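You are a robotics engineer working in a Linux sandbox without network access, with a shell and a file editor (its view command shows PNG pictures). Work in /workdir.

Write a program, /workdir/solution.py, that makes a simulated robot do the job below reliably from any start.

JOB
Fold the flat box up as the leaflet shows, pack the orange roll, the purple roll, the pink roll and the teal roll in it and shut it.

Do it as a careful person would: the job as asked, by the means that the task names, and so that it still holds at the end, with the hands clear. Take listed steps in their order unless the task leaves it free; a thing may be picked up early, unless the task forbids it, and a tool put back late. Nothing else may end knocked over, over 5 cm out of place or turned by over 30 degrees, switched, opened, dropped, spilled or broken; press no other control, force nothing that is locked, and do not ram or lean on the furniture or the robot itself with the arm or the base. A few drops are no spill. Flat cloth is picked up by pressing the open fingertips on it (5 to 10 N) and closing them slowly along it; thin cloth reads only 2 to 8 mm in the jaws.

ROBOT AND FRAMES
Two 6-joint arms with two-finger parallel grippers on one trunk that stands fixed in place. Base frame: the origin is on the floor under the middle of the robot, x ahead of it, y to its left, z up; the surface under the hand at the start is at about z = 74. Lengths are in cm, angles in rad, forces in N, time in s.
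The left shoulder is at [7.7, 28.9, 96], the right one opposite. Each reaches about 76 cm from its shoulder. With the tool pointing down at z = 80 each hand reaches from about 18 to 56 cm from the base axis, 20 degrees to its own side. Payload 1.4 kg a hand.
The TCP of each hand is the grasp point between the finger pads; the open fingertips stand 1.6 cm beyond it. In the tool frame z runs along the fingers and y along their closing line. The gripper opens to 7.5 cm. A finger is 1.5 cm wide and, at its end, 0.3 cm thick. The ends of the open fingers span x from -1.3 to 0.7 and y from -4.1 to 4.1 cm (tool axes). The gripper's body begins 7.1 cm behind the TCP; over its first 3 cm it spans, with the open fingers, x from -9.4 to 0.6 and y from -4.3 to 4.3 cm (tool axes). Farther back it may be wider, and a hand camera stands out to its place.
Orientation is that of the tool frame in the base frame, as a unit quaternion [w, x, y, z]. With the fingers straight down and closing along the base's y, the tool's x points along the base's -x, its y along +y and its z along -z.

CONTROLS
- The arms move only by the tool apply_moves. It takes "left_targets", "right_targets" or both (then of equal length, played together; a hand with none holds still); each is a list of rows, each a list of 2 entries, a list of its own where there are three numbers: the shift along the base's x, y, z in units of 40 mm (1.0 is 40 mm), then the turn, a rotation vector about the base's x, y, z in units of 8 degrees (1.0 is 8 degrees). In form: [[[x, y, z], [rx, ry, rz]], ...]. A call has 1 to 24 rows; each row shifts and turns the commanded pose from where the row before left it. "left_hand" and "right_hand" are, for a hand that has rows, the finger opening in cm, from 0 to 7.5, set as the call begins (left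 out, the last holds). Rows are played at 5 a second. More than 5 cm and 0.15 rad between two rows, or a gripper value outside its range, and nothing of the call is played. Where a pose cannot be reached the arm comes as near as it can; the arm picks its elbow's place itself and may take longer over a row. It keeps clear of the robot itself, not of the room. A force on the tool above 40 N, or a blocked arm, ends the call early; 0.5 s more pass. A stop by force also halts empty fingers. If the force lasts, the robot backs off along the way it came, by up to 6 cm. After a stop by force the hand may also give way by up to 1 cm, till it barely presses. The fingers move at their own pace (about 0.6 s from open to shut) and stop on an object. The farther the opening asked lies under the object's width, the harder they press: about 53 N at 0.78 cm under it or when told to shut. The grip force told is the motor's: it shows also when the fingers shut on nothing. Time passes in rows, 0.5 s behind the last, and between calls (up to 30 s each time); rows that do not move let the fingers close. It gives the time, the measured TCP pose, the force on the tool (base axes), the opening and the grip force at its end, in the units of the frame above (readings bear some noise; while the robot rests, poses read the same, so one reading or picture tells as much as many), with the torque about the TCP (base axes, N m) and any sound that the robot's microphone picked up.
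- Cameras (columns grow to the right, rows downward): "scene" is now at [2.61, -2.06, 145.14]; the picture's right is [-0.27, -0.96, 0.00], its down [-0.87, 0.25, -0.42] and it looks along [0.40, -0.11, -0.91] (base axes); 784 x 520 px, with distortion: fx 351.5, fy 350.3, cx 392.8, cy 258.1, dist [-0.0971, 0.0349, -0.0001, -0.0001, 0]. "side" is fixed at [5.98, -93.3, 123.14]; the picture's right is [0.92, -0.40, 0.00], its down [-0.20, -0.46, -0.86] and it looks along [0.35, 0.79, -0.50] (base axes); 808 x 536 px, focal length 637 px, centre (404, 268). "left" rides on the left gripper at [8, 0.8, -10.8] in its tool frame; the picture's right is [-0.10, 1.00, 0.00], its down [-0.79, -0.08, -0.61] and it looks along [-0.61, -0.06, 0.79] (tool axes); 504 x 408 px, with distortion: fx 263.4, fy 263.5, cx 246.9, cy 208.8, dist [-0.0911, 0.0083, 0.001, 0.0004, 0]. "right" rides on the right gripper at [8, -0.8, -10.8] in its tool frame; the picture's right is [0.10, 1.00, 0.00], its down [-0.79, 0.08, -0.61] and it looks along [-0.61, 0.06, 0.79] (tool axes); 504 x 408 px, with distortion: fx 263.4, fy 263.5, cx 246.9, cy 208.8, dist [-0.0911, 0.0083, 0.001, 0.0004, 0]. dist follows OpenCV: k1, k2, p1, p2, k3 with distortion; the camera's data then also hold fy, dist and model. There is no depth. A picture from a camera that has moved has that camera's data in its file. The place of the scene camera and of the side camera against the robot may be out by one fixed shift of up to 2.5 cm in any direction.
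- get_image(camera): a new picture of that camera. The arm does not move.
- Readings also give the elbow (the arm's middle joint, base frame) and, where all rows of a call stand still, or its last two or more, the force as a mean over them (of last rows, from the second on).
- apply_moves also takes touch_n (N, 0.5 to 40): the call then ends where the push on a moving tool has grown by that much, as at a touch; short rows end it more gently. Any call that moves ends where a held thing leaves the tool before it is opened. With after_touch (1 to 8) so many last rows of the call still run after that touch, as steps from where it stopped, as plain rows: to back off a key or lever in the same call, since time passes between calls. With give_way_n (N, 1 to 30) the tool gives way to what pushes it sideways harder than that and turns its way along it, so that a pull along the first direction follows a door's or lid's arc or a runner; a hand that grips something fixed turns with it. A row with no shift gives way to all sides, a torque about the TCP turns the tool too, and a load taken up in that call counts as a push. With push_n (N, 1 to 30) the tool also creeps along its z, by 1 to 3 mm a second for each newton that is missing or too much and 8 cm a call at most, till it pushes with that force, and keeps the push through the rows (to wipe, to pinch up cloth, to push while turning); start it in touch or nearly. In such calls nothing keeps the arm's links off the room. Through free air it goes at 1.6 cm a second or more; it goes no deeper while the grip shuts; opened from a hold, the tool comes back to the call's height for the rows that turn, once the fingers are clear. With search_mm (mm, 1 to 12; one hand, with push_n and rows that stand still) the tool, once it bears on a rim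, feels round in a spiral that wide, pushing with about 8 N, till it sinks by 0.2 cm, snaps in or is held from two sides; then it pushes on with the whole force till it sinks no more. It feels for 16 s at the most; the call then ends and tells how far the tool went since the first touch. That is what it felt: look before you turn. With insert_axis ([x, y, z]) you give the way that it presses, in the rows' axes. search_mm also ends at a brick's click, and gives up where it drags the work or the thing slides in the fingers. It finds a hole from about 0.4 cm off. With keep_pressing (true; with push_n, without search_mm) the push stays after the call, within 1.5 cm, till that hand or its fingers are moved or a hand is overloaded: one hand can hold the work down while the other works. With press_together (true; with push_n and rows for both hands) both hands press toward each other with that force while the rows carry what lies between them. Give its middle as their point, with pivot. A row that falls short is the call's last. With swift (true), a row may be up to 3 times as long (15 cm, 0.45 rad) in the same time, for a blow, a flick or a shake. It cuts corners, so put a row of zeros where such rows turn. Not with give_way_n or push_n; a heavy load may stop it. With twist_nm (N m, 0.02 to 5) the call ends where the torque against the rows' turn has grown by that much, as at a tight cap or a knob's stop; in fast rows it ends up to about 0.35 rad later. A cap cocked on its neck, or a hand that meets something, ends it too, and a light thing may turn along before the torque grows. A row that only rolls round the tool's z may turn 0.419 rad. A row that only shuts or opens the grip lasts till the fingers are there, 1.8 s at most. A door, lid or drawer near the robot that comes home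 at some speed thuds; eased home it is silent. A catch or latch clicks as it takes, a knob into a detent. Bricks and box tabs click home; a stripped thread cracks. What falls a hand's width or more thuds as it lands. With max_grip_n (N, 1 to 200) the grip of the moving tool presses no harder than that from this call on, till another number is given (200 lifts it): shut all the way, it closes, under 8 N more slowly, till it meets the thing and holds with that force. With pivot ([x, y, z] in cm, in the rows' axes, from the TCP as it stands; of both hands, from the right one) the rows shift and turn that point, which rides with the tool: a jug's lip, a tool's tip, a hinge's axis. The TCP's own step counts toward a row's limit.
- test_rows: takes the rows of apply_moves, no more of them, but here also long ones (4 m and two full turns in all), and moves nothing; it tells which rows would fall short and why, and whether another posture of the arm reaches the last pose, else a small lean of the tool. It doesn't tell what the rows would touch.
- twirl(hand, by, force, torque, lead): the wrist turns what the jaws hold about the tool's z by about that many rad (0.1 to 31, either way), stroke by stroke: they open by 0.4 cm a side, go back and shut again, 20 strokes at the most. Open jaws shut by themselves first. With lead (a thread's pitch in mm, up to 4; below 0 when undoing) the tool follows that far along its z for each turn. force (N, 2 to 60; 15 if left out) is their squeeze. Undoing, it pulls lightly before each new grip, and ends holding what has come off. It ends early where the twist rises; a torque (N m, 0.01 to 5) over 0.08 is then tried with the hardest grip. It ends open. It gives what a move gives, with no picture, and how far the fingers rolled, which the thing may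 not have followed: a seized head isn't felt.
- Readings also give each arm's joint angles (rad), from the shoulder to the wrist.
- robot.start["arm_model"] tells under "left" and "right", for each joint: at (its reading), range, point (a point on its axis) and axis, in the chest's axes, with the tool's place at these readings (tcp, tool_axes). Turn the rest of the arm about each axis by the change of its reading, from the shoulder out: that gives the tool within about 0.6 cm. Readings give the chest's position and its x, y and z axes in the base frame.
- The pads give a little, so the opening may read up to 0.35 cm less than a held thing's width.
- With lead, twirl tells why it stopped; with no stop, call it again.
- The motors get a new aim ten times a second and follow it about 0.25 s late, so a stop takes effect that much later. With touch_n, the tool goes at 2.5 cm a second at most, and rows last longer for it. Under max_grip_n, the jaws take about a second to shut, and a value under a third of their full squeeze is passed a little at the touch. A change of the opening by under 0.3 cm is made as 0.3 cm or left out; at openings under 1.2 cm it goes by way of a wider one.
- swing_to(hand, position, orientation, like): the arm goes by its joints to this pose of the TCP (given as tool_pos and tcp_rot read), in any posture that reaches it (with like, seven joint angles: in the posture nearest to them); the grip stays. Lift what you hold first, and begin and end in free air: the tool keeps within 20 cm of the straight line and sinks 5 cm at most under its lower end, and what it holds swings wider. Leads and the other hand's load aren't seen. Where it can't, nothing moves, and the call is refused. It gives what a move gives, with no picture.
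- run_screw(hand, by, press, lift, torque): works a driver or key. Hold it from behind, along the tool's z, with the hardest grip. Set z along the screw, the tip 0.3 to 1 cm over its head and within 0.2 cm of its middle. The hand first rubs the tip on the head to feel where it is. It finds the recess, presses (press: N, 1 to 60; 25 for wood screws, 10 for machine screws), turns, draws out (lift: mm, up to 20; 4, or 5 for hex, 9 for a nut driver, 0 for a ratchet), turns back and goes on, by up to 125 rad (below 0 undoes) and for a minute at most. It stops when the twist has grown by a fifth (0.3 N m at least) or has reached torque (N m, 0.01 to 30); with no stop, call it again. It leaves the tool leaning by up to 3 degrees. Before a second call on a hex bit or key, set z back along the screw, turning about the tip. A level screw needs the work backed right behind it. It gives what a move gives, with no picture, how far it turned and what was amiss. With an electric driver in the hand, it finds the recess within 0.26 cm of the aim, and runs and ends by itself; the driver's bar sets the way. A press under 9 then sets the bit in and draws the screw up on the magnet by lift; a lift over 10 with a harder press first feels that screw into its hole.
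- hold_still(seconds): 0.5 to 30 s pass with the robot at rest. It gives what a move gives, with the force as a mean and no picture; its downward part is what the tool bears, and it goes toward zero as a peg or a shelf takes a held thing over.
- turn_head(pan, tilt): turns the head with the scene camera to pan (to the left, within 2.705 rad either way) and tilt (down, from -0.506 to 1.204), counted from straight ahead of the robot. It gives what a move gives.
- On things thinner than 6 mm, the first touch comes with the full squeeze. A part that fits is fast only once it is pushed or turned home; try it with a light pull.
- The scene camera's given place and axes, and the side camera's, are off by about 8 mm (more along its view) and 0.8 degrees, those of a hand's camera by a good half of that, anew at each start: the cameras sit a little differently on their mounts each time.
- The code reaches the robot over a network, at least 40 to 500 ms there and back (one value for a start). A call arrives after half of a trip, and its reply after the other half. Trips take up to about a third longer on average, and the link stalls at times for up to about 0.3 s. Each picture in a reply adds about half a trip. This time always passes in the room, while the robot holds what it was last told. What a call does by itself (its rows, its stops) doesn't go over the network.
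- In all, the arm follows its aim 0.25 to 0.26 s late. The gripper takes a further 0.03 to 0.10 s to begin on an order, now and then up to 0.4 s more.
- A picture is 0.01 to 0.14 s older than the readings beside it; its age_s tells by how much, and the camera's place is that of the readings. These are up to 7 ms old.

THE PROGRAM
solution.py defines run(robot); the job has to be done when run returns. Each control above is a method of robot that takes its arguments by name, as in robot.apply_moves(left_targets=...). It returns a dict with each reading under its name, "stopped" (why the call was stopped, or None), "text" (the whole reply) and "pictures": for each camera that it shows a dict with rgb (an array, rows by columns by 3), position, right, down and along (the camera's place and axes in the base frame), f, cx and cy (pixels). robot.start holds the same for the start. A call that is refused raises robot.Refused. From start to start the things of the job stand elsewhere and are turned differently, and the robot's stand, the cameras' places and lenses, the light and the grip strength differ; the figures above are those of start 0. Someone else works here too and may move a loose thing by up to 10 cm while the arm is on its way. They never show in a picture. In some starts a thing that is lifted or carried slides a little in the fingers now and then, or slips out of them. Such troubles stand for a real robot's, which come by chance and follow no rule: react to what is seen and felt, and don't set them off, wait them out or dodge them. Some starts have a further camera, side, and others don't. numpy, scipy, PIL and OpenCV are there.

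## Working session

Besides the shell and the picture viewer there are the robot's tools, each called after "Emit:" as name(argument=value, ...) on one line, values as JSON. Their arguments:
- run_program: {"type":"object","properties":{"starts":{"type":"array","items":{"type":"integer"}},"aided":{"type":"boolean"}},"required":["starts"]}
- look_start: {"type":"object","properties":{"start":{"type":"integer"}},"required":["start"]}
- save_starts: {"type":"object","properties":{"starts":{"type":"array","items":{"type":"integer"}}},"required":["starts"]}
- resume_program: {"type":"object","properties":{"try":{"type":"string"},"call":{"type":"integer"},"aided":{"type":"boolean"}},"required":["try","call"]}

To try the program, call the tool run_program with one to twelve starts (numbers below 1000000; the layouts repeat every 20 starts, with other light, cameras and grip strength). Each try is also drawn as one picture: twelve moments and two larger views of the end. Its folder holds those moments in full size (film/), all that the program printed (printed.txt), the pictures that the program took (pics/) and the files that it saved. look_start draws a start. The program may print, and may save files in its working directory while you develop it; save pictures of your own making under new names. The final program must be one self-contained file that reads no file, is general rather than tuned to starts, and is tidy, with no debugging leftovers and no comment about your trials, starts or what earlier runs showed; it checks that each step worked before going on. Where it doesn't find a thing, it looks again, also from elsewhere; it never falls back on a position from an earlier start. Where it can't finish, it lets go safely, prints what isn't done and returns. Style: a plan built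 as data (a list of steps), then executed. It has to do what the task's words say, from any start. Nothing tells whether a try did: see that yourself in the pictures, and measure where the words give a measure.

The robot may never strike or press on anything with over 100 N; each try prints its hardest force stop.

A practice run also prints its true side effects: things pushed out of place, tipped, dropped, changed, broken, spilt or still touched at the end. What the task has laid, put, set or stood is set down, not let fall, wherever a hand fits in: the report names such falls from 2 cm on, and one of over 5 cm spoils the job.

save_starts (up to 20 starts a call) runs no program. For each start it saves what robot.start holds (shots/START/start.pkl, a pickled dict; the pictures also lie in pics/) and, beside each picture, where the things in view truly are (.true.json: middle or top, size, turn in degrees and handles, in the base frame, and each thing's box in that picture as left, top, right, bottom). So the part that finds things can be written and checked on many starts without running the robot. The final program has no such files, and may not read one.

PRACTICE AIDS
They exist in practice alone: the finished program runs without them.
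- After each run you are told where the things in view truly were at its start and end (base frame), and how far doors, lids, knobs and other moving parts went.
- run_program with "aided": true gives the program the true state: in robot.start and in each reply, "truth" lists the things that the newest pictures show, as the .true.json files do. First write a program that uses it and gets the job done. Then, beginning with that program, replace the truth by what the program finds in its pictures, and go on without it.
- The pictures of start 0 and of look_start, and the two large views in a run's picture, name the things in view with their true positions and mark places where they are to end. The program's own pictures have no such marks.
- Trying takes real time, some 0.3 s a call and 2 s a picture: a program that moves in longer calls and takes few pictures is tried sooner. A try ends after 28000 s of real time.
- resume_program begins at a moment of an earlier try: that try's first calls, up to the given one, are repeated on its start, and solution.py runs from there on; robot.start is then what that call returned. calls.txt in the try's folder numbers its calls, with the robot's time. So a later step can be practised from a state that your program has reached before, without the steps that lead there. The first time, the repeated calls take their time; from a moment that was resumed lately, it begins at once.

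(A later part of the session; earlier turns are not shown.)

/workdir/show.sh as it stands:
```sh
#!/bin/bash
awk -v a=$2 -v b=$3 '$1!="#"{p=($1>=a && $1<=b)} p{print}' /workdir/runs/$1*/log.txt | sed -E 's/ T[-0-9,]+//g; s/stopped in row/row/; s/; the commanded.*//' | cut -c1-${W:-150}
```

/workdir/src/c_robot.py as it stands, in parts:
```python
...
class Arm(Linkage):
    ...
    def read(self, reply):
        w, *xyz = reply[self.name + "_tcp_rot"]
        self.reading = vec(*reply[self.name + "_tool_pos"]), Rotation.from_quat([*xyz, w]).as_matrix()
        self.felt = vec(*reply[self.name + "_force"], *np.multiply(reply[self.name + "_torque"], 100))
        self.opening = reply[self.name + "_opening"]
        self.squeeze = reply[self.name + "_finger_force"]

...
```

```bash
cd /workdir && W=170 ./show.sh 113_start55 644 664 | cut -c1-170;  W=170 ./show.sh 113_start55 681 696 | cut -c1-170; W=170 ./show.sh 113_start55 714 734 | cut -c1-170
```

```text
644 brace:1422 R1 e0.5,-0.2,-0.1 r-1,-1,-1 F4,0,17 o0.0g18 d10/0.36/0.20 | 
645 travel:929 L22 e-0.3,0.3,-0.1 r1,0,0 F-3,0,2 o7.4g0 | 
# look left 152/193 0.0,0.2,0.0 0.2,-0.2,0.9 [160, 153, 161, 151, 164, 156, 161, 152, 166, 166, 160, 164]
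# 646 front fw18/19 wt52/55 iw6/4 B38,-22,-17 d1.4,1.7,2.8
# 646 done 882s cpu 149 B38,-22,-17 d1.4,1.7,2.8
# == 11 roll the inner wall in and lock its tabs call 646
# roll left 0 -30 1
647 travel:929 L3 e-0.2,0.4,0.0 r1,0,0 F-4,1,1 o7.4g0 | 
# look left 156/214 0.1,-0.6,-0.1 0.2,-0.2,0.7 [162, 153, 161, 153, 162, 160, 162, 151, 158, 163, 161, 109]
# 648 front fw18/24 wt52/49 B38,-22,-17 d1.7,1.1,3.5
649 roll_front:1663 L7 e-0.2,0.7,0.1 r1,0,0 F-5,4,3 o7.4g0 | 
650 settle:842 L2 e0.4,0.3,0.2 r0,0,1 F-6,4,5 o7.4g0 | 
651 settle:842 L2 e0.4,0.1,0.2 r0,-1,1 F-5,4,5 o7.4g0 | 
652 settle:842 L2 e0.5,0.1,0.2 r0,-1,0 F-3,4,4 o7.4g0 | 
653 settle:842 L2 e0.5,0.1,0.2 r0,-1,1 F0,3,5 o7.4g0 | 
# [ 47.    3.  -49.    7.4  -4.   20. ] 0.56 0 0
654 go:1675 L5 e0.0,-0.4,-0.1 r0,-1,-1 F4,2,-4 o7.5g2 | fw42
# [ 66.    3.  -54.    7.4  -5.   20. ] 0.71 0 0
655 go:1675 L3 e0.0,0.2,-0.7 r2,0,0 F0,5,0 o7.5g2 | fw44
# [ 85.    2.9 -58.    7.4  -5.5  20. ] 1 0 0
656 go:1675 L3 e-0.1,0.6,-1.5 r3,1,1 F1,7,0 o7.5g3 | fw43
# [ 85.    2.9 -58.    7.4  -5.5  20. ] 1 0.6 -1.5
657 go:1675 L2 e-0.3,0.5,-1.4 r2,1,1 F1,6,-2 o7.5g4 |  B37.3,-21.8,-17.0
# [ 85.    2.9 -58.    7.4  -5.5  20. ] 1 1.1 -3.0
658 go:1675 L2 e-0.6,0.4,-1.5 r2,1,0 F0,7,-4 o7.5g4 d7/0.25/0.15 | fw47 B37.2,-21.9,-16.0
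# [ 85.    2.9 -58.    7.4  -5.5  20. ] 1 1.5 -4.5
659 go:1675 L2 e-0.8,0.3,-1.5 r2,2,0 F-1,9,-4 o7.5g5 d8/0.28/0.18 | fw50
# [ 88.    2.7 -66.    6.6  -4.   14. ] 1 1.5 -6.0
660 go:1675 L3 e-0.7,-3.0,5.1 r-6,-8,-6 F0,0,1 o6.6g0 | fs84 ffe87 nfe90 fw75 wt61 iw7 B36.9,-22.2,-15.0
# [ 88.    2.7 -66.    6.6  -4.   14. ] 1 1.5 -3.5
661 go:1675 L2 e-1.3,-3.4,5.5 r-7,-8,-8 F-1,1,2 o6.6g0 | ffe82 nfe89 fw45
# [ 88.    2.7 -66.    6.6  -4.   14. ] 1 1.5 -1.0
662 go:1675 L2 e-1.3,-3.3,4.7 r-6,-7,-7 F1,0,4 o6.6g0 | fw33 wt75 iw9
# [ 88.    2.7 -66.    6.6  -4.   14. ] 1 1.5 1.5
663 go:1675 L2 e-1.1,-3.0,3.7 r-5,-6,-6 F2,0,5 o6.5g0 | fw19 wt89 iw12
# FAILED the front wall does not rise
# 663 failed fw19/50 wt89/50 iw12/40 B37,-22,-15 d1.1,0.7,5.5
664 clear_hands:2260 L5 e-0.5,-2.0,3.0 r-4,-4,-4 F0,-2,7 o7.3g0 | fw-0 wt96 iw14
681 brace:1422 R3 e-0.2,0.2,0.0 r1,0,0 F0,-2,15 o0.0g28 | 
682 travel:929 L22 e-0.3,0.2,-0.1 r1,0,0 F1,0,2 o7.4g0 | 
# look left 143/183 -0.5,0.4,0.0 0.4,-0.1,1.2 [161, 151, 160, 144, 159, 151, 157, 150, 157, 123, 144, 106]
# 683 front fw15/16 wt49/57 iw5/4 B37,-22,-14 d1.5,1.4,3.6
684 roll_front:1663 L8 e-0.2,0.9,0.1 r1,0,1 F-6,6,5 o7.4g0 | 
685 settle:842 L2 e0.5,0.1,0.2 r0,-1,0 F-4,5,6 o7.4g0 | 
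686 settle:842 L2 e0.6,0.0,0.3 r0,-1,0 F0,3,4 o7.4g0 | fw17
687 settle:842 L2 e0.6,-0.1,0.4 r0,-2,0 F3,0,0 o7.4g0 | 
688 settle:842 L2 e0.6,-0.1,0.4 r0,-2,0 F4,-1,-1 o7.4g0 | fw18
# [ 47.    3.  -49.    7.4  -4.   20. ] 0.75 0 0
689 go:1675 L5 e0.2,-0.5,0.2 r0,-1,0 F5,1,-5 o7.4g1 | fw54
# [ 66.    3.  -54.    7.4  -5.   20. ] 0.66 0 0
690 go:1675 L3 e0.1,0.1,-0.4 r2,-1,1 F2,4,0 o7.4g2 | ffe84 fw61
# [ 85.    2.9 -58.    7.4  -5.5  20. ] 1 0 0
691 go:1675 L3 e0.1,0.1,-0.3 r2,-1,0 F1,7,2 o7.4g2 | ffe95 nfe92 fw91
# [ 88.    2.7 -66.    6.6  -4.   14. ] 1 0 0.0
692 go:1675 L3 e-0.5,0.1,-1.6 r2,2,0 F1,4,0 o6.6g2 | ffe88 nfe89 fw81 wt60 iw7
# [ 88.    2.7 -66.    6.6  -4.   14. ] 1 0 -1.5
693 go:1675 L2 e-0.5,0.1,-1.5 r2,2,0 F1,3,-1 o6.7g2 | 
# [ 88.    2.7 -66.    6.6  -4.   14. ] 1 0 -3.0
694 go:1675 L2 e-0.5,0.1,-1.4 r2,1,0 F-1,5,0 o6.7g3 | fw77
# [ 88.    2.7 -66.    6.6  -4.   14. ] 1 0 -4.5
695 go:1675 L2 e-0.5,0.3,-1.6 r2,2,1 F1,4,-4 o6.4g4 | ffe85 fw65
# FAILED the front wall does not rise
# 695 failed ffe85/84 fw65/50 wt60/50 iw8/40 B37,-22,-14 d1.5,1.2,3.6
696 clear_hands:2260 L5 e-0.6,0.2,-1.3 r1,1,0 F1,0,0 o7.5g1 | ffe82 fw48 wt56
714 brace:1422 R3 e-0.3,0.2,-0.1 r1,1,0 F1,-2,17 o0.0g28 d6/0.31/0.25 | 
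715 travel:929 L22 e-0.1,0.4,0.0 r1,0,0 F0,1,2 o7.5g0 | 
# look left 111/154 -0.1,2.3,0.0 0.0,0.0,0.8 [89, 117, 87, 117, 111, 117, 111, 119, 112, 105, 89, 81]
# 716 front ffe82/84 fw45/28 wt56/57 iw7/18 B37,-22,-14 d1.8,3.1,3.3
717 roll_front:1663 L9 e0.0,0.5,0.2 r1,0,0 F-4,4,3 o7.5g0 | 
718 settle:842 L2 e0.2,0.3,0.3 r0,-1,0 F-4,4,5 o7.5g0 | 
719 settle:842 L2 e0.3,0.1,0.3 r0,-1,0 F-5,5,6 o7.5g0 | 
720 settle:842 L2 e0.3,0.1,0.3 r0,-1,0 F-5,5,6 o7.5g0 | 
721 settle:842 L2 e0.3,0.1,0.3 r0,-1,0 F-5,6,7 o7.5g0 | 
# [ 47.    3.  -49.    7.4  -4.   20. ] 0.43 0 0
722 go:1675 L5 e0.2,0.4,-1.0 r3,-1,0 F3,3,-4 o7.5g2 | fw49
# [ 47.    3.  -49.    7.4  -4.   20. ] 0.62 0 0
723 go:1675 L2 e0.2,0.4,-0.9 r2,-1,0 F3,3,-4 o7.5g2 d6/0.19/0.11 | fw51
# [ 47.    3.  -49.    7.4  -4.   20. ] 0.8 0 0
724 go:1675 L2 e0.0,0.4,-1.2 r2,0,0 F2,3,-7 o7.5g2 d8/0.23/0.13 | fw54
# [ 47.    3.  -49.    7.4  -4.   20. ] 1.03 0 0
725 go:1675 L2 e0.0,0.4,-1.1 r2,0,0 F2,4,-6 o7.5g3 d9/0.27/0.16 | fs83 ffe83 fw58
# [ 66.    3.  -54.    7.4  -5.   20. ] 1.45 0 0
726 go:1675 L3 e0.2,0.9,-1.6 r4,0,1 F0,8,-3 o7.5g3 d8/0.30/0.20 | ffe86 fw71 B36.9,-22.4,-15.0
# [ 66.    3.  -54.    7.4  -5.   20. ] 1.45 0 0
727 go:1675 L2 e0.2,0.8,-1.7 r4,0,1 F1,7,-4 o7.5g3 d8/0.29/0.19 | 
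# [ 66.    3.  -54.    7.4  -5.   20. ] 1.45 0 0
728 go:1675 L2 e0.3,0.8,-1.5 r4,-1,1 F1,7,-3 o7.5g3 d8/0.29/0.19 | 
# [ 66.    3.  -54.    7.4  -5.   20. ] 1.45 0 0
729 go:1675 L2 e0.3,0.8,-1.5 r4,-1,1 F0,8,-3 o7.5g3 d8/0.29/0.19 | 
# [ 85.    2.9 -58.    7.4  -5.5  20. ] 1 0 0
730 go:1675 L3 e0.7,1.5,-1.7 r4,0,2 F-2,12,5 o7.5g3 |  B36.9,-22.7,-15.0
# [ 85.    2.9 -58.    7.4  -5.5  20. ] 1 1 -1.5
731 go:1675 L2 e0.6,1.4,-1.8 r4,0,2 F-1,9,0 o7.5g3 d7/0.25/0.17 |  B36.9,-22.8,-16.0
# [ 85.    2.9 -58.    7.4  -5.5  20. ] 1 2 -3.0
732 go:1675 L2 e0.7,1.5,-1.8 r4,0,2 F2,10,-3 o7.5g3 d9/0.31/0.20 | 
# [ 85.    2.9 -58.    7.4  -5.5  20. ] 1 2 -4.5
733 go:1675 L2 e0.7,1.4,-1.7 r4,0,2 F1,10,-4 o7.5g3 d10/0.35/0.22 | fw74
# FAILED the front wall does not rise
# 733 failed fs83/83 ffe86/84 fw74/50 wt56/50 iw7/40 B37,-23,-16 d2.0,2.4,1.3
734 clear_hands:2260 L5 e0.8,1.4,-1.7 r3,-1,2 F3,2,0 o7.5g2 | ffe83 fw58
```

```bash
cd /workdir && W=170 ./show.sh 113_start52 612 623 | cut -c1-170;  W=170 ./show.sh 113_start56 567 612 | cut -c1-170
```

```text
613 travel:929 L3 e0.0,-0.1,-0.2 r0,0,0 F2,-1,0 o7.4g0 | 
# look left 176/233 -0.2,-0.1,0.0 0.1,0.1,0.0 [228, 191, 228, 221, 228, 224, 228, 220, 228, 168, 227, 168]
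# 614 front B36,-21,-12 d0.8,-0.2,-0.1
615 roll_front:1663 L7 e-0.1,0.2,0.0 r0,0,0 F-2,1,2 o7.4g0 |  B35.4,-20.9,-13.0
# [ 47.    3.  -49.    7.4  -4.   20. ] 0.51 0 0
616 go:1675 L5 e0.5,-0.1,0.1 r0,-1,0 F3,1,-4 o7.4g2 | fw44
# [ 66.    3.  -54.    7.4  -5.   20. ] 0.72 0 0
617 go:1675 L3 e0.3,-0.1,0.1 r1,-1,0 F0,3,-1 o7.4g2 | ffe84 fw58
# [ 85.    2.9 -58.    7.4  -5.5  20. ] 1 0 0
618 go:1675 L3 e0.3,-0.3,0.4 r0,-1,0 F1,3,1 o7.4g2 | fs84 ffe88 nfe88 fw79
# [ 88.    2.7 -66.    6.6  -4.   14. ] 1 0 0.0
619 go:1675 L3 e0.1,-1.1,1.7 r-2,-2,-2 F1,2,3 o6.6g0 | ffe90 nfe89 fw87 wt54
# [ 88.    2.7 -66.    6.6  -4.   14. ] 1 0 2.5
620 go:1675 L2 e0.0,-1.0,1.7 r-2,-3,-2 F1,2,5 o6.6g0 | ffe89 fw85 wt58
# [ 88.    2.7 -66.    6.6  -4.   14. ] 1 0 5.0
621 go:1675 L2 e0.1,-1.0,1.8 r-3,-3,-2 F2,1,7 o6.6g0 | fw83 wt66
# [ 88.    2.7 -66.    6.6  -4.   14. ] 1 0 6.0
622 go:1675 L2 e0.1,-1.0,1.9 r-3,-3,-2 F1,2,9 o6.6g0 d6/0.20/0.11 | wt72
# FAILED the front wall does not rise
# 622 failed ffe88/84 fw82/50 wt72/50 iw5/40 B35,-21,-13 d0.7,-0.3,-1.1
623 clear_hands:2260 L5 e0.2,-0.6,1.9 r-3,-2,-2 F-2,1,5 o7.3g0 | ffe88 nfe88 fw80 wt74
568 travel:929 L6 e-0.4,-0.1,-0.5 r-1,-1,1 F-5,0,1 o7.5g0 | 
# look left 221/324 -0.1,1.4,0.1 -0.2,-0.2,0.0 [211, 212, 212, 210, 197, 213, 211, 213, 211, 209, 196, 157]
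# 569 front fw18/18 wt57/57 B38,-22,-21 d0.8,-0.4,0.6
570 roll_front:1663 L8 e-0.4,0.1,-0.5 r-1,0,0 F-3,1,1 o7.5g0 | 
571 settle:842 L2 e0.3,-0.2,0.1 r-1,-1,1 F-4,2,2 o7.5g0 | 
572 settle:842 L2 e0.2,-0.2,0.1 r-1,-1,1 F-6,1,2 o7.5g0 | 
573 settle:842 L2 e0.2,-0.1,0.0 r0,-2,0 F-3,1,2 o7.5g0 | 
574 settle:842 L2 e0.2,-0.1,0.0 r0,-2,0 F-4,1,1 o7.5g0 | 
# [ 47.    3.  -49.    7.4  -4.   20. ] 0.75 0 0
575 go:1675 L5 e0.6,-0.1,0.4 r0,-2,0 F5,2,-4 o7.5g2 | fw48
# [ 66.    3.  -54.    7.4  -5.   20. ] 0.67 0 0
576 go:1675 L3 e0.4,0.1,-0.1 r1,-2,1 F0,4,0 o7.5g2 | ffe84 fw58
# [ 85.    2.9 -58.    7.4  -5.5  20. ] 1 0 0
577 go:1675 L3 e0.3,-0.3,0.2 r-1,-2,0 F0,4,1 o7.5g2 | fs84 ffe89 fw84
# [ 88.    2.7 -66.    6.6  -4.   14. ] 1 0 0.0
578 go:1675 L3 e0.2,-0.3,-0.5 r0,-1,1 F2,4,1 o6.6g0 | ffe94 nfe90 fw90
# [ 89.    2.7 -66.    5.8  -4.   14. ] 1 0 0.0
579 go:1675 L2 e0.2,-0.3,0.0 r-1,-1,0 F-1,4,2 o5.8g1 | ffe95 nfe91
# [ 90.    2.7 -66.    5.   -4.   14. ] 1 0 0.0
580 go:1675 L2 e0.2,-0.4,0.1 r-1,-2,0 F-1,3,3 o5.0g0 | wt56
# [ 90.    2.7 -64.    4.3  -4.   14. ] 1 0 0.0
581 go:1675 L2 e0.3,-0.4,0.3 r-1,-2,0 F0,3,-2 o4.3g1 | fw91
# [ 90.    2.7 -52.    3.7  -3.   12. ] 1 0 0.0
582 go:1675 L4 e0.3,-0.5,0.4 r-1,-2,0 F0,2,-3 o3.7g0 | 
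# [ 90.    2.7 -52.    3.7  -3.   12. ] 1 0 1.2
583 go:1675 L2 e0.2,-0.3,0.1 r-1,-2,0 F0,3,-1 o3.7g1 | ffe91 nfe89 fw88
# [ 89.    2.7 -38.    3.5  -2.   12. ] 1 0 1.2
584 go:1675 L5 e0.2,-0.5,0.2 r-2,-2,-1 F0,1,-1 o3.4g0 | fs85 ffe96 nfe92 fw90 wt66 iw9
# [ 88.    2.7 -26.    3.4  -1.   12. ] 1 0 1.2
585 go:1675 L4 e0.0,-0.5,0.3 r-1,-2,-1 F-5,3,2 o3.4g0 | ffe94 nfe90 fw88 wt73 iw10
# [ 88.    2.7 -26.    3.4  -1.   12. ] 1 0 2.2
586 go:1675 L2 e0.1,-0.4,0.2 r-1,-2,-1 F-2,2,2 o3.4g0 | ffe92 nfe89 fw86 wt76
# [ 88.    2.7 -16.    3.2   0.   10. ] 1 0 2.2
587 go:1675 L4 e-0.1,-0.2,0.3 r-1,-2,-1 F-4,3,4 o3.1g0 | fs87 nfe91 wt83 iw13
# [ 88.    2.7 -16.    3.2   0.   10. ] 1 0 3.2
588 go:1675 L2 e0.0,-0.2,0.3 r-1,-2,-1 F-3,2,4 o3.1g1 | wt85
# [88.   2.2 -5.   3.   0.   8. ] 1 0 3.2
589 go:1675 L4 e-0.1,-0.5,0.4 r-1,-1,-1 F-4,2,4 o3.1g0 | fs90 ns91 ffe94 nfe95 fw91 wt97 iw17
# [88.   2.2 -5.   3.   0.   8. ] 1 0 4.4
590 go:1675 L2 e-0.2,-0.4,0.2 r-1,-1,-1 F-5,3,5 o3.1g0 | wt98 iw18
# [89.   2.   0.   2.9 -1.   8. ] 1 0 2.2
591 go:1675 L3 e-0.1,-0.6,0.7 r-2,-1,-1 F-3,4,5 o2.8g0 | ffe93 nfe93 iw19
# [89.   2.   0.   2.9 -1.   8. ] 1 0 3.6
592 go:1675 L2 e-0.3,-0.6,0.6 r-2,-1,-1 F-5,4,6 o2.8g0 | 
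# [89.   2.   0.   2.9 -1.   8. ] 1 0 4.9
593 go:1675 L2 e0.0,-0.8,0.6 r-2,-2,-1 F0,1,7 o2.8g0 | nfe92 iw21
# [89.   1.7  0.   2.5 -1.   8. ] 1 0 6.2
594 go:1675 L2 e0.1,-0.7,0.3 r-2,-2,-1 F0,0,7 o2.4g5 | ffe91 nfe91 iw42
# [89.   1.5  0.   2.1 -1.   8. ] 1 0 6.8
595 go:1675 L2 e0.6,-1.0,0.8 r-2,-3,-1 F4,-3,6 o2.1g4 | iw47
# [89.   1.5  0.   2.1 -1.   8. ] 1 0 4.0
596 go:1675 L2 e0.3,-0.8,0.6 r-2,-2,-1 F1,-2,3 o2.1g4 | nfe90
# [89.   1.5  0.   2.1 -1.   8. ] 1 0 4.0
597 go:1675 L2 e0.2,-0.8,0.6 r-2,-2,-1 F1,-1,2 o2.1g4 | 
# [89.   1.5  0.   1.7 -1.   8. ] 1 0 4.0
598 go:1675 L2 e0.7,-1.0,0.8 r-2,-3,-1 F6,-3,4 o1.8g8 | ffe90 iw56
# [89.   1.5  0.   1.7 -1.   8. ] 1 0 4.0
599 go:1675 L2 e0.6,-1.0,0.7 r-2,-3,-1 F5,-3,4 o1.8g8 | 
# [89.   1.5  0.   1.7 -1.   8. ] 1 0 4.0
600 go:1675 L2 e0.5,-0.9,0.7 r-2,-3,-1 F4,-4,3 o1.8g8 | 
# [89.    1.5   0.    1.35 -1.    8.  ] 1 0 4.0
601 go:1675 L2 e0.7,-1.1,0.8 r-2,-3,-1 F4,-4,3 o1.7g28 | wt96 iw58
# [89.    1.5   0.    1.35 -1.    8.  ] 1 0 4.0
602 go:1675 L2 e0.7,-1.1,0.8 r-2,-3,-1 F4,-3,4 o1.7g27 | fw90
# [89.    1.5   0.    1.35 -1.    8.  ] 1 0 4.0
603 go:1675 L2 e0.5,-1.0,0.7 r-2,-3,-1 F3,-3,4 o1.7g27 | 
# [90.   1.5  0.   1.  -1.   8. ] 1 0 2
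604 go:1675 L6 e0.6,-1.1,0.8 r-3,-3,-1 F5,-3,2 o1.7g20 | iw60
# [90.   1.5  0.   1.  -1.   8. ] 1 0 2
605 go:1675 L6 e0.6,-1.2,0.8 r-3,-3,-1 F5,-3,2 o1.6g28 | fs89 ns89 wt93 iw64
# [90.   1.5  0.   1.  -1.   8. ] 1 0 2
606 go:1675 L6 e0.3,-1.1,0.6 r-3,-2,-1 F1,-1,1 o1.5g52 | wt87 iw74
# [90.   1.5  0.   1.  -1.   8. ] 1 0 4
607 go:1675 L3 e0.4,-1.1,0.7 r-3,-2,-1 F4,-1,3 o1.5g22 | 
# [90.    1.5   4.    1.13 -1.   28.  ] 1 0 4
608 go:1675 L3 e-0.2,-1.0,0.3 r-3,0,-1 F-4,4,5 o1.6g23 | wt82 iw79
# [90.    1.5   8.    1.27 -1.   48.  ] 1 0 4
609 go:1675 L3 e-0.3,-1.2,0.3 r-4,0,0 F-4,4,6 o1.7g24 | fw91
# [90.   1.5 12.   1.4 -1.  68. ] 1 0 4
610 go:1675 L3 e-0.4,-1.2,0.3 r-4,0,-1 F-4,4,6 o1.8g24 | fs88 ns88 ffe93 nfe93 wt81 iw80
611 roll_front:1727 L4 e-0.7,-0.9,-0.7 r-1,-1,-1 F-5,4,2 o3.0g1 | ffe89 nfe89 fw88 wt88 iw73
612 roll_front:1728 L3 e-0.3,-1.2,-0.6 r-2,-1,-1 F0,-3,1 o3.0g1 | 
```

```bash
cd /workdir && cat > fr.py <<'EOF'
import sys,re
for run in sys.argv[1:]:
    L=open(f'runs/{run}/log.txt').read().split('\n'); A={'fw':0,'wt':0,'iw':0}; rows=[]; head=''; st=None; last=None
    def out(res):
        global rows
        if rows: print(run[:3]+'/'+run[9:],head,'|',' '.join(rows),'=>',res)
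        rows=[]
    for l in L:
        if not l.startswith('#'):
            for k,v in re.findall(r' (fw|wt|iw|ffe|nfe)(-?\d+)',l.split('|')[-1]): A[k]=int(v)
        m=re.match(r'# roll left (\S+) (\S+) (\S+)',l)
        if m: style=m[2]
        m=re.match(r'# \d+ front.* d(\S+)',l)
        if m: head=f"{style} fw{A['fw']} e{A.get('ffe')},{A.get('nfe')}"; last=None
        m=re.match(r'# \[ *([\d.]+) +([\d.]+) +(-?[\d.]+) +([\d.]+) +\S+ +\S+ *\] ',l)
        if m: st=(m[1],m[3],m[4])
        elif ' go:' in l and st and head:
            e=re.search(r' e([-\d.]+),([-\d.]+),([-\d.]+) r',l)
            if st!=last and float(st[1])<-45: rows.append(f"{A['fw']}({e[2]},{e[3]})")
            last=st; st=None
        if 'FAILED' in l: out(l[9:40])
        if ' rolled ' in l: out(f"fw{A['fw']} iw{A['iw']}")
EOF
python3 fr.py $(ls runs | grep -E '^11[0-3]_') | cut -c1-200
```

```text
110/1 -20 fw27 e84,89 | 63(-0.8,1.4) 78(-0.7,1.3) 91(-0.3,0.7) 88(-0.2,-0.2) 91(-0.1,0.3) 91(-0.1,0.3) 91(-0.1,0.2) 91(-0.2,0.5) => fw89 iw100
110/15 -30 fw53 e84,87 | 56(-0.8,-0.1) 80(-3.2,4.6) 80(-3.0,3.4) 78(-2.6,2.8) 76(-2.6,2.9) 74(-2.7,2.9) 71(-2.7,2.8) 71(-2.9,2.8) => the fingers missed the inner wa
110/15 -30 fw42 e80,86 | 55(-0.8,0.0) 53(-3.3,4.0) 51(-3.0,3.3) 38(-2.6,2.5) 36(-2.6,2.5) 36(-2.6,2.5) 36(-2.6,2.5) 36(-2.6,2.0) => the fingers missed the inner wa
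110/15 -30 fw42 e80,86 | 62(-1.1,1.3) 81(-1.5,1.6) 91(-1.3,1.6) 91(-1.2,2.0) 89(-1.4,2.3) 80(-1.5,2.4) 72(-1.6,2.5) 71(-2.0,2.4) => the fingers missed the inner wa
110/15 -20 fw48 e82,87 | 48(-0.1,-0.8) 48(-3.2,4.0) 47(-2.9,2.9) 36(-2.4,2.5) 36(-2.5,2.5) 36(-2.6,2.5) 32(-2.6,2.5) 30(-2.3,2.0) => the fingers missed the inner wa
110/15 -30 fw16 e66,87 | 66(-1.5,1.2) 86(-1.9,2.3) 55(-2.4,3.2) 24(-2.3,2.4) 20(-2.3,2.3) 17(-2.3,2.2) 15(-2.4,2.0) 18(-2.2,1.7) => the fingers missed the inner wa
110/8 -30 fw42 e84,80 | 62(-1.1,0.1) 70(-0.6,-0.4) 79(0.1,-1.4) 94(-0.5,3.3) 94(-0.5,3.0) 94(-0.2,1.9) 94(-0.2,2.0) 94(-0.4,1.9) => the inner wall does not go down
110/8 -30 fw55 e84,80 | 63(-1.3,-0.7) 55(-3.0,5.8) 50(-2.6,3.4) 37(-2.4,2.6) 37(-2.5,2.6) 36(-2.5,2.6) 34(-2.5,2.5) 36(-2.3,2.2) => the fingers missed the inner wa
110/8 -30 fw34 e84,72 | 60(-0.9,1.3) 77(-1.0,1.0) 91(-0.6,0.3) 80(-0.3,-0.7) 91(-0.5,0.7) 91(-0.6,1.4) 92(-0.6,1.7) 92(-0.6,1.7) => fw84 iw124
110/8 -20 fw52 e84,83 | 88(-1.4,1.8) 91(-1.0,1.8) 92(-0.1,1.5) 92(0.1,1.6) 91(0.1,0.4) 91(0.2,0.0) 91(0.2,-0.2) 89(0.2,-0.4) => fw86 iw124
110/8 -20 fw52 e84,83 | 86(-1.2,1.2) 91(-0.8,1.7) 92(0.1,1.5) 92(0.2,1.6) 92(0.1,1.6) 92(0.2,1.6) 92(0.2,1.7) 92(0.1,1.8) => the inner wall does not go down
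110/8 -20 fw52 e84,82 | 86(-1.8,1.3) 91(-1.3,1.7) 93(-0.6,1.5) 93(-0.4,1.6) 93(-0.5,1.6) 93(-0.5,1.6) 93(-0.5,1.7) 93(-0.5,1.8) => the inner wall does not go down
110/9 -20 fw39 e84,87 | 64(-0.9,1.3) 76(-1.0,1.1) 89(-0.7,0.5) 83(-0.4,-0.1) 87(-0.6,0.3) 89(-0.6,0.3) 89(-0.5,0.4) 90(-0.6,0.7) => fw90 iw98
112/22 -10 fw19 e82,89 | 43(-0.1,0.3) 54(0.0,-0.1) 77(-0.2,0.4) 72(-0.2,-0.4) 78(-0.2,0.0) 80(-0.3,0.0) 81(-0.3,0.3) 81(-0.4,0.1) => fw90 iw99
112/23 -20 fw20 e76,87 | 47(-0.2,0.3) 56(0.1,-0.2) 79(0.0,0.0) 87(-0.2,-0.3) 90(-0.2,0.0) 90(-0.3,0.0) 90(-0.3,0.1) 90(-0.2,0.3) => fw89 iw99
112/24 -10 fw19 e81,88 | 43(0.0,0.0) 56(0.1,-0.3) 84(-0.2,0.2) 87(-0.3,-0.2) 90(-0.4,0.0) 90(-0.4,0.0) 90(-0.4,0.3) 90(-0.3,0.4) => fw89 iw99
112/27 -20 fw21 e72,88 | 44(-0.1,0.1) 58(0.0,-0.2) 83(-0.2,0.2) 85(-0.2,-0.1) 88(-0.3,0.2) 90(-0.4,0.1) 90(-0.4,0.3) 90(-0.4,0.5) => fw90 iw98
112/28 -30 fw23 e84,86 | 44(-0.2,-0.1) 58(0.0,-0.6) 83(0.3,-0.4) 90(0.2,-0.4) 90(0.1,-0.2) 90(0.1,-0.3) 90(0.1,0.0) 91(0.2,0.3) => fw90 iw105
112/30 -20 fw18 e67,88 | 46(-0.1,0.5) 56(0.1,0.4) 77(-0.1,0.6) 77(-0.1,-0.3) 81(-0.2,0.1) 84(-0.3,0.2) 82(-0.1,0.1) 84(-0.2,0.1) => fw90 iw99
112/31 -30 fw20 e83,89 | 41(-0.1,0.3) 52(0.2,0.0) 85(-0.2,0.4) 87(-0.2,-0.1) 90(-0.3,0.2) 90(-0.3,0.1) 90(-0.2,0.3) 91(-0.3,0.6) => fw90 iw100
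112/32 -30 fw28 e82,89 | 50(-0.2,0.1) 73(-0.2,0.3) 91(-0.3,0.3) 91(-0.2,0.3) 91(-0.1,0.6) 91(-0.1,0.5) 91(0.0,0.3) 91(-0.1,0.2) => fw89 iw99
112/33 -30 fw19 e78,88 | 43(-0.2,0.2) 53(0.1,-0.2) 78(0.0,0.2) 88(-0.3,-0.1) 90(-0.4,0.2) 90(-0.5,0.2) 90(-0.3,0.5) 90(-0.4,0.4) => fw90 iw98
112/34 -30 fw27 e83,90 | 28(0.3,-0.3) 51(-0.1,0.1) 70(-0.1,0.4) 70(-0.3,-0.1) 70(-0.3,-0.1) 68(0.0,0.3) 81(-0.7,1.9) 30(-0.4,-2.3) => the fingers missed the inner wa
112/34 -20 fw43 e83,90 | 48(0.0,-0.3) 71(0.1,-0.3) 91(0.3,-0.3) 91(0.3,-0.2) 91(0.3,0.1) 91(0.3,0.1) 91(0.4,0.3) 91(0.4,0.3) => fw90 iw103
112/35 -30 fw28 e79,90 | 43(-0.2,-0.2) 59(0.0,-0.4) 88(0.0,-0.1) 90(0.0,-0.5) 91(0.0,0.0) 91(0.0,0.2) 91(-0.1,0.0) 91(-0.2,0.3) => fw90 iw100
112/39 -20 fw18 e82,87 | 43(-0.1,0.1) 56(0.0,0.0) 86(-0.3,0.2) 89(-0.3,-0.3) 91(-0.3,0.1) 91(-0.3,0.3) 91(-0.3,0.2) 91(-0.3,0.4) => fw90 iw99
113/40 -30 fw19 e82,84 | 32(-0.2,-0.1) 50(-0.3,0.0) 67(-0.1,0.0) 67(-0.3,-0.5) 72(-0.3,-0.4) 60(0.1,-0.2) 28(1.0,-1.3) 39(0.7,-0.5) => fw90 iw105
113/41 -20 fw24 e81,88 | 44(-0.1,0.1) 58(0.0,0.0) 85(-0.3,0.2) 86(-0.2,0.1) 89(-0.4,0.5) 91(-0.4,0.6) 91(-0.4,0.3) 91(-0.4,0.4) => fw89 iw99
113/43 -10 fw17 e82,87 | 41(0.0,0.3) 53(0.1,0.0) 76(-0.2,0.5) 74(-0.2,-0.5) 78(-0.3,-0.1) 78(-0.3,-0.3) 80(-0.3,0.2) 81(-0.4,0.2) => fw89 iw100
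113/45 -30 fw36 e84,90 | 42(0.1,0.0) 64(0.0,0.1) 89(-0.1,0.2) 91(0.0,0.1) 91(-0.1,0.3) 91(0.0,0.1) 91(0.0,0.2) 91(0.0,0.5) => fw90 iw100
113/46 -20 fw18 e84,89 | 44(-0.2,0.3) 53(0.2,-0.1) 81(-0.1,0.2) 86(-0.2,0.0) 89(-0.3,0.4) 91(-0.3,0.5) 91(-0.4,0.6) 91(-0.4,0.5) => fw90 iw99
113/48 -30 fw20 e82,87 | 42(-0.3,0.2) 54(0.0,-0.2) 81(-0.2,0.1) 85(-0.2,-0.5) 88(-0.3,0.0) 91(-0.4,-0.1) 87(-0.2,0.0) 91(-0.4,0.3) => fw89 iw100
113/49 -20 fw21 e83,85 | 45(-0.3,0.1) 59(-0.1,0.0) 85(-0.3,0.3) 85(-0.1,-0.1) 89(-0.3,0.2) 90(-0.3,0.3) 90(-0.2,0.1) 90(-0.3,0.6) => fw90 iw99
113/52 -20 fw20 e82,86 | 44(-0.1,0.1) 58(-0.1,0.1) 79(-0.3,0.4) 87(-1.1,1.7) => the front wall does not rise
113/52 -20 fw45 e82,86 | 45(0.1,-0.4) 62(0.0,-0.2) 90(-0.5,0.6) 90(-0.6,1.1) 90(-0.6,1.3) 90(-0.7,1.4) 90(-0.6,1.3) 90(-0.4,1.1) => fw90 iw100
113/55 -30 fw18 e82,89 | 42(-0.4,-0.1) 44(0.2,-0.7) 43(0.6,-1.5) 75(-3.0,5.1) => the front wall does not rise
113/55 -30 fw15 e82,89 | 54(-0.5,0.2) 61(0.1,-0.4) 91(0.1,-0.3) 81(0.1,-1.6) => the front wall does not rise
113/55 -30 fw45 e82,89 | 49(0.4,-1.0) 71(0.9,-1.6) 71(1.5,-1.7) => the front wall does not rise
113/55 -30 fw45 e83,89 | 45(-0.2,-0.7) 56(-0.2,-0.7) 91(0.0,-0.5) 80(0.1,-1.3) 57(0.2,-1.2) 44(0.6,-1.4) 29(0.8,-1.6) => the front wall does not rise
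113/55 -30 fw37 e82,89 | 37(-0.2,-0.3) 68(-0.4,-0.2) 91(0.0,-0.2) 70(0.2,-1.3) 59(0.3,-1.0) 45(0.4,-0.9) 32(0.4,-0.8) => the front wall does not rise
113/55 -30 fw39 e82,89 | 39(0.0,-0.4) 66(-0.3,-0.2) 91(-0.1,-0.2) 75(0.2,-1.1) 91(0.1,1.5) 79(0.2,-0.9) 83(0.1,-0.8) 91(0.1,-0.5) => fw89 iw99
113/56 -20 fw18 e82,88 | 48(-0.1,0.4) 58(0.1,-0.1) 84(-0.3,0.2) 90(-0.3,-0.5) 90(-0.3,0.0) 90(-0.4,0.1) 91(-0.4,0.3) 91(-0.5,0.4) => fw52 iw45
113/56 -30 fw52 e84,88 | 54(0.7,-1.5) 59(1.3,-2.2) 90(2.0,-2.0) => the front wall does not rise
113/56 -30 fw53 e82,89 | 53(0.0,-0.3) 72(0.1,-0.6) 91(0.4,-0.7) 91(0.6,-0.2) 91(0.6,0.1) 91(0.4,0.3) 91(0.5,0.5) 91(0.4,0.4) => fw90 iw99
113/57 -10 fw20 e82,84 | 47(-0.1,0.1) 62(0.0,-0.1) 88(-0.3,0.2) 88(-0.1,-0.2) 91(-0.2,0.2) 91(-0.2,0.3) 91(-0.2,0.3) 91(-0.2,0.5) => fw89 iw99
113/58 -20 fw18 e80,91 | 46(-0.1,0.3) 57(0.1,-0.1) 84(-0.2,0.3) 90(-0.2,0.0) 91(-0.2,0.4) 91(-0.2,0.4) 91(-0.2,0.5) 91(-0.3,0.6) => fw89 iw99
```

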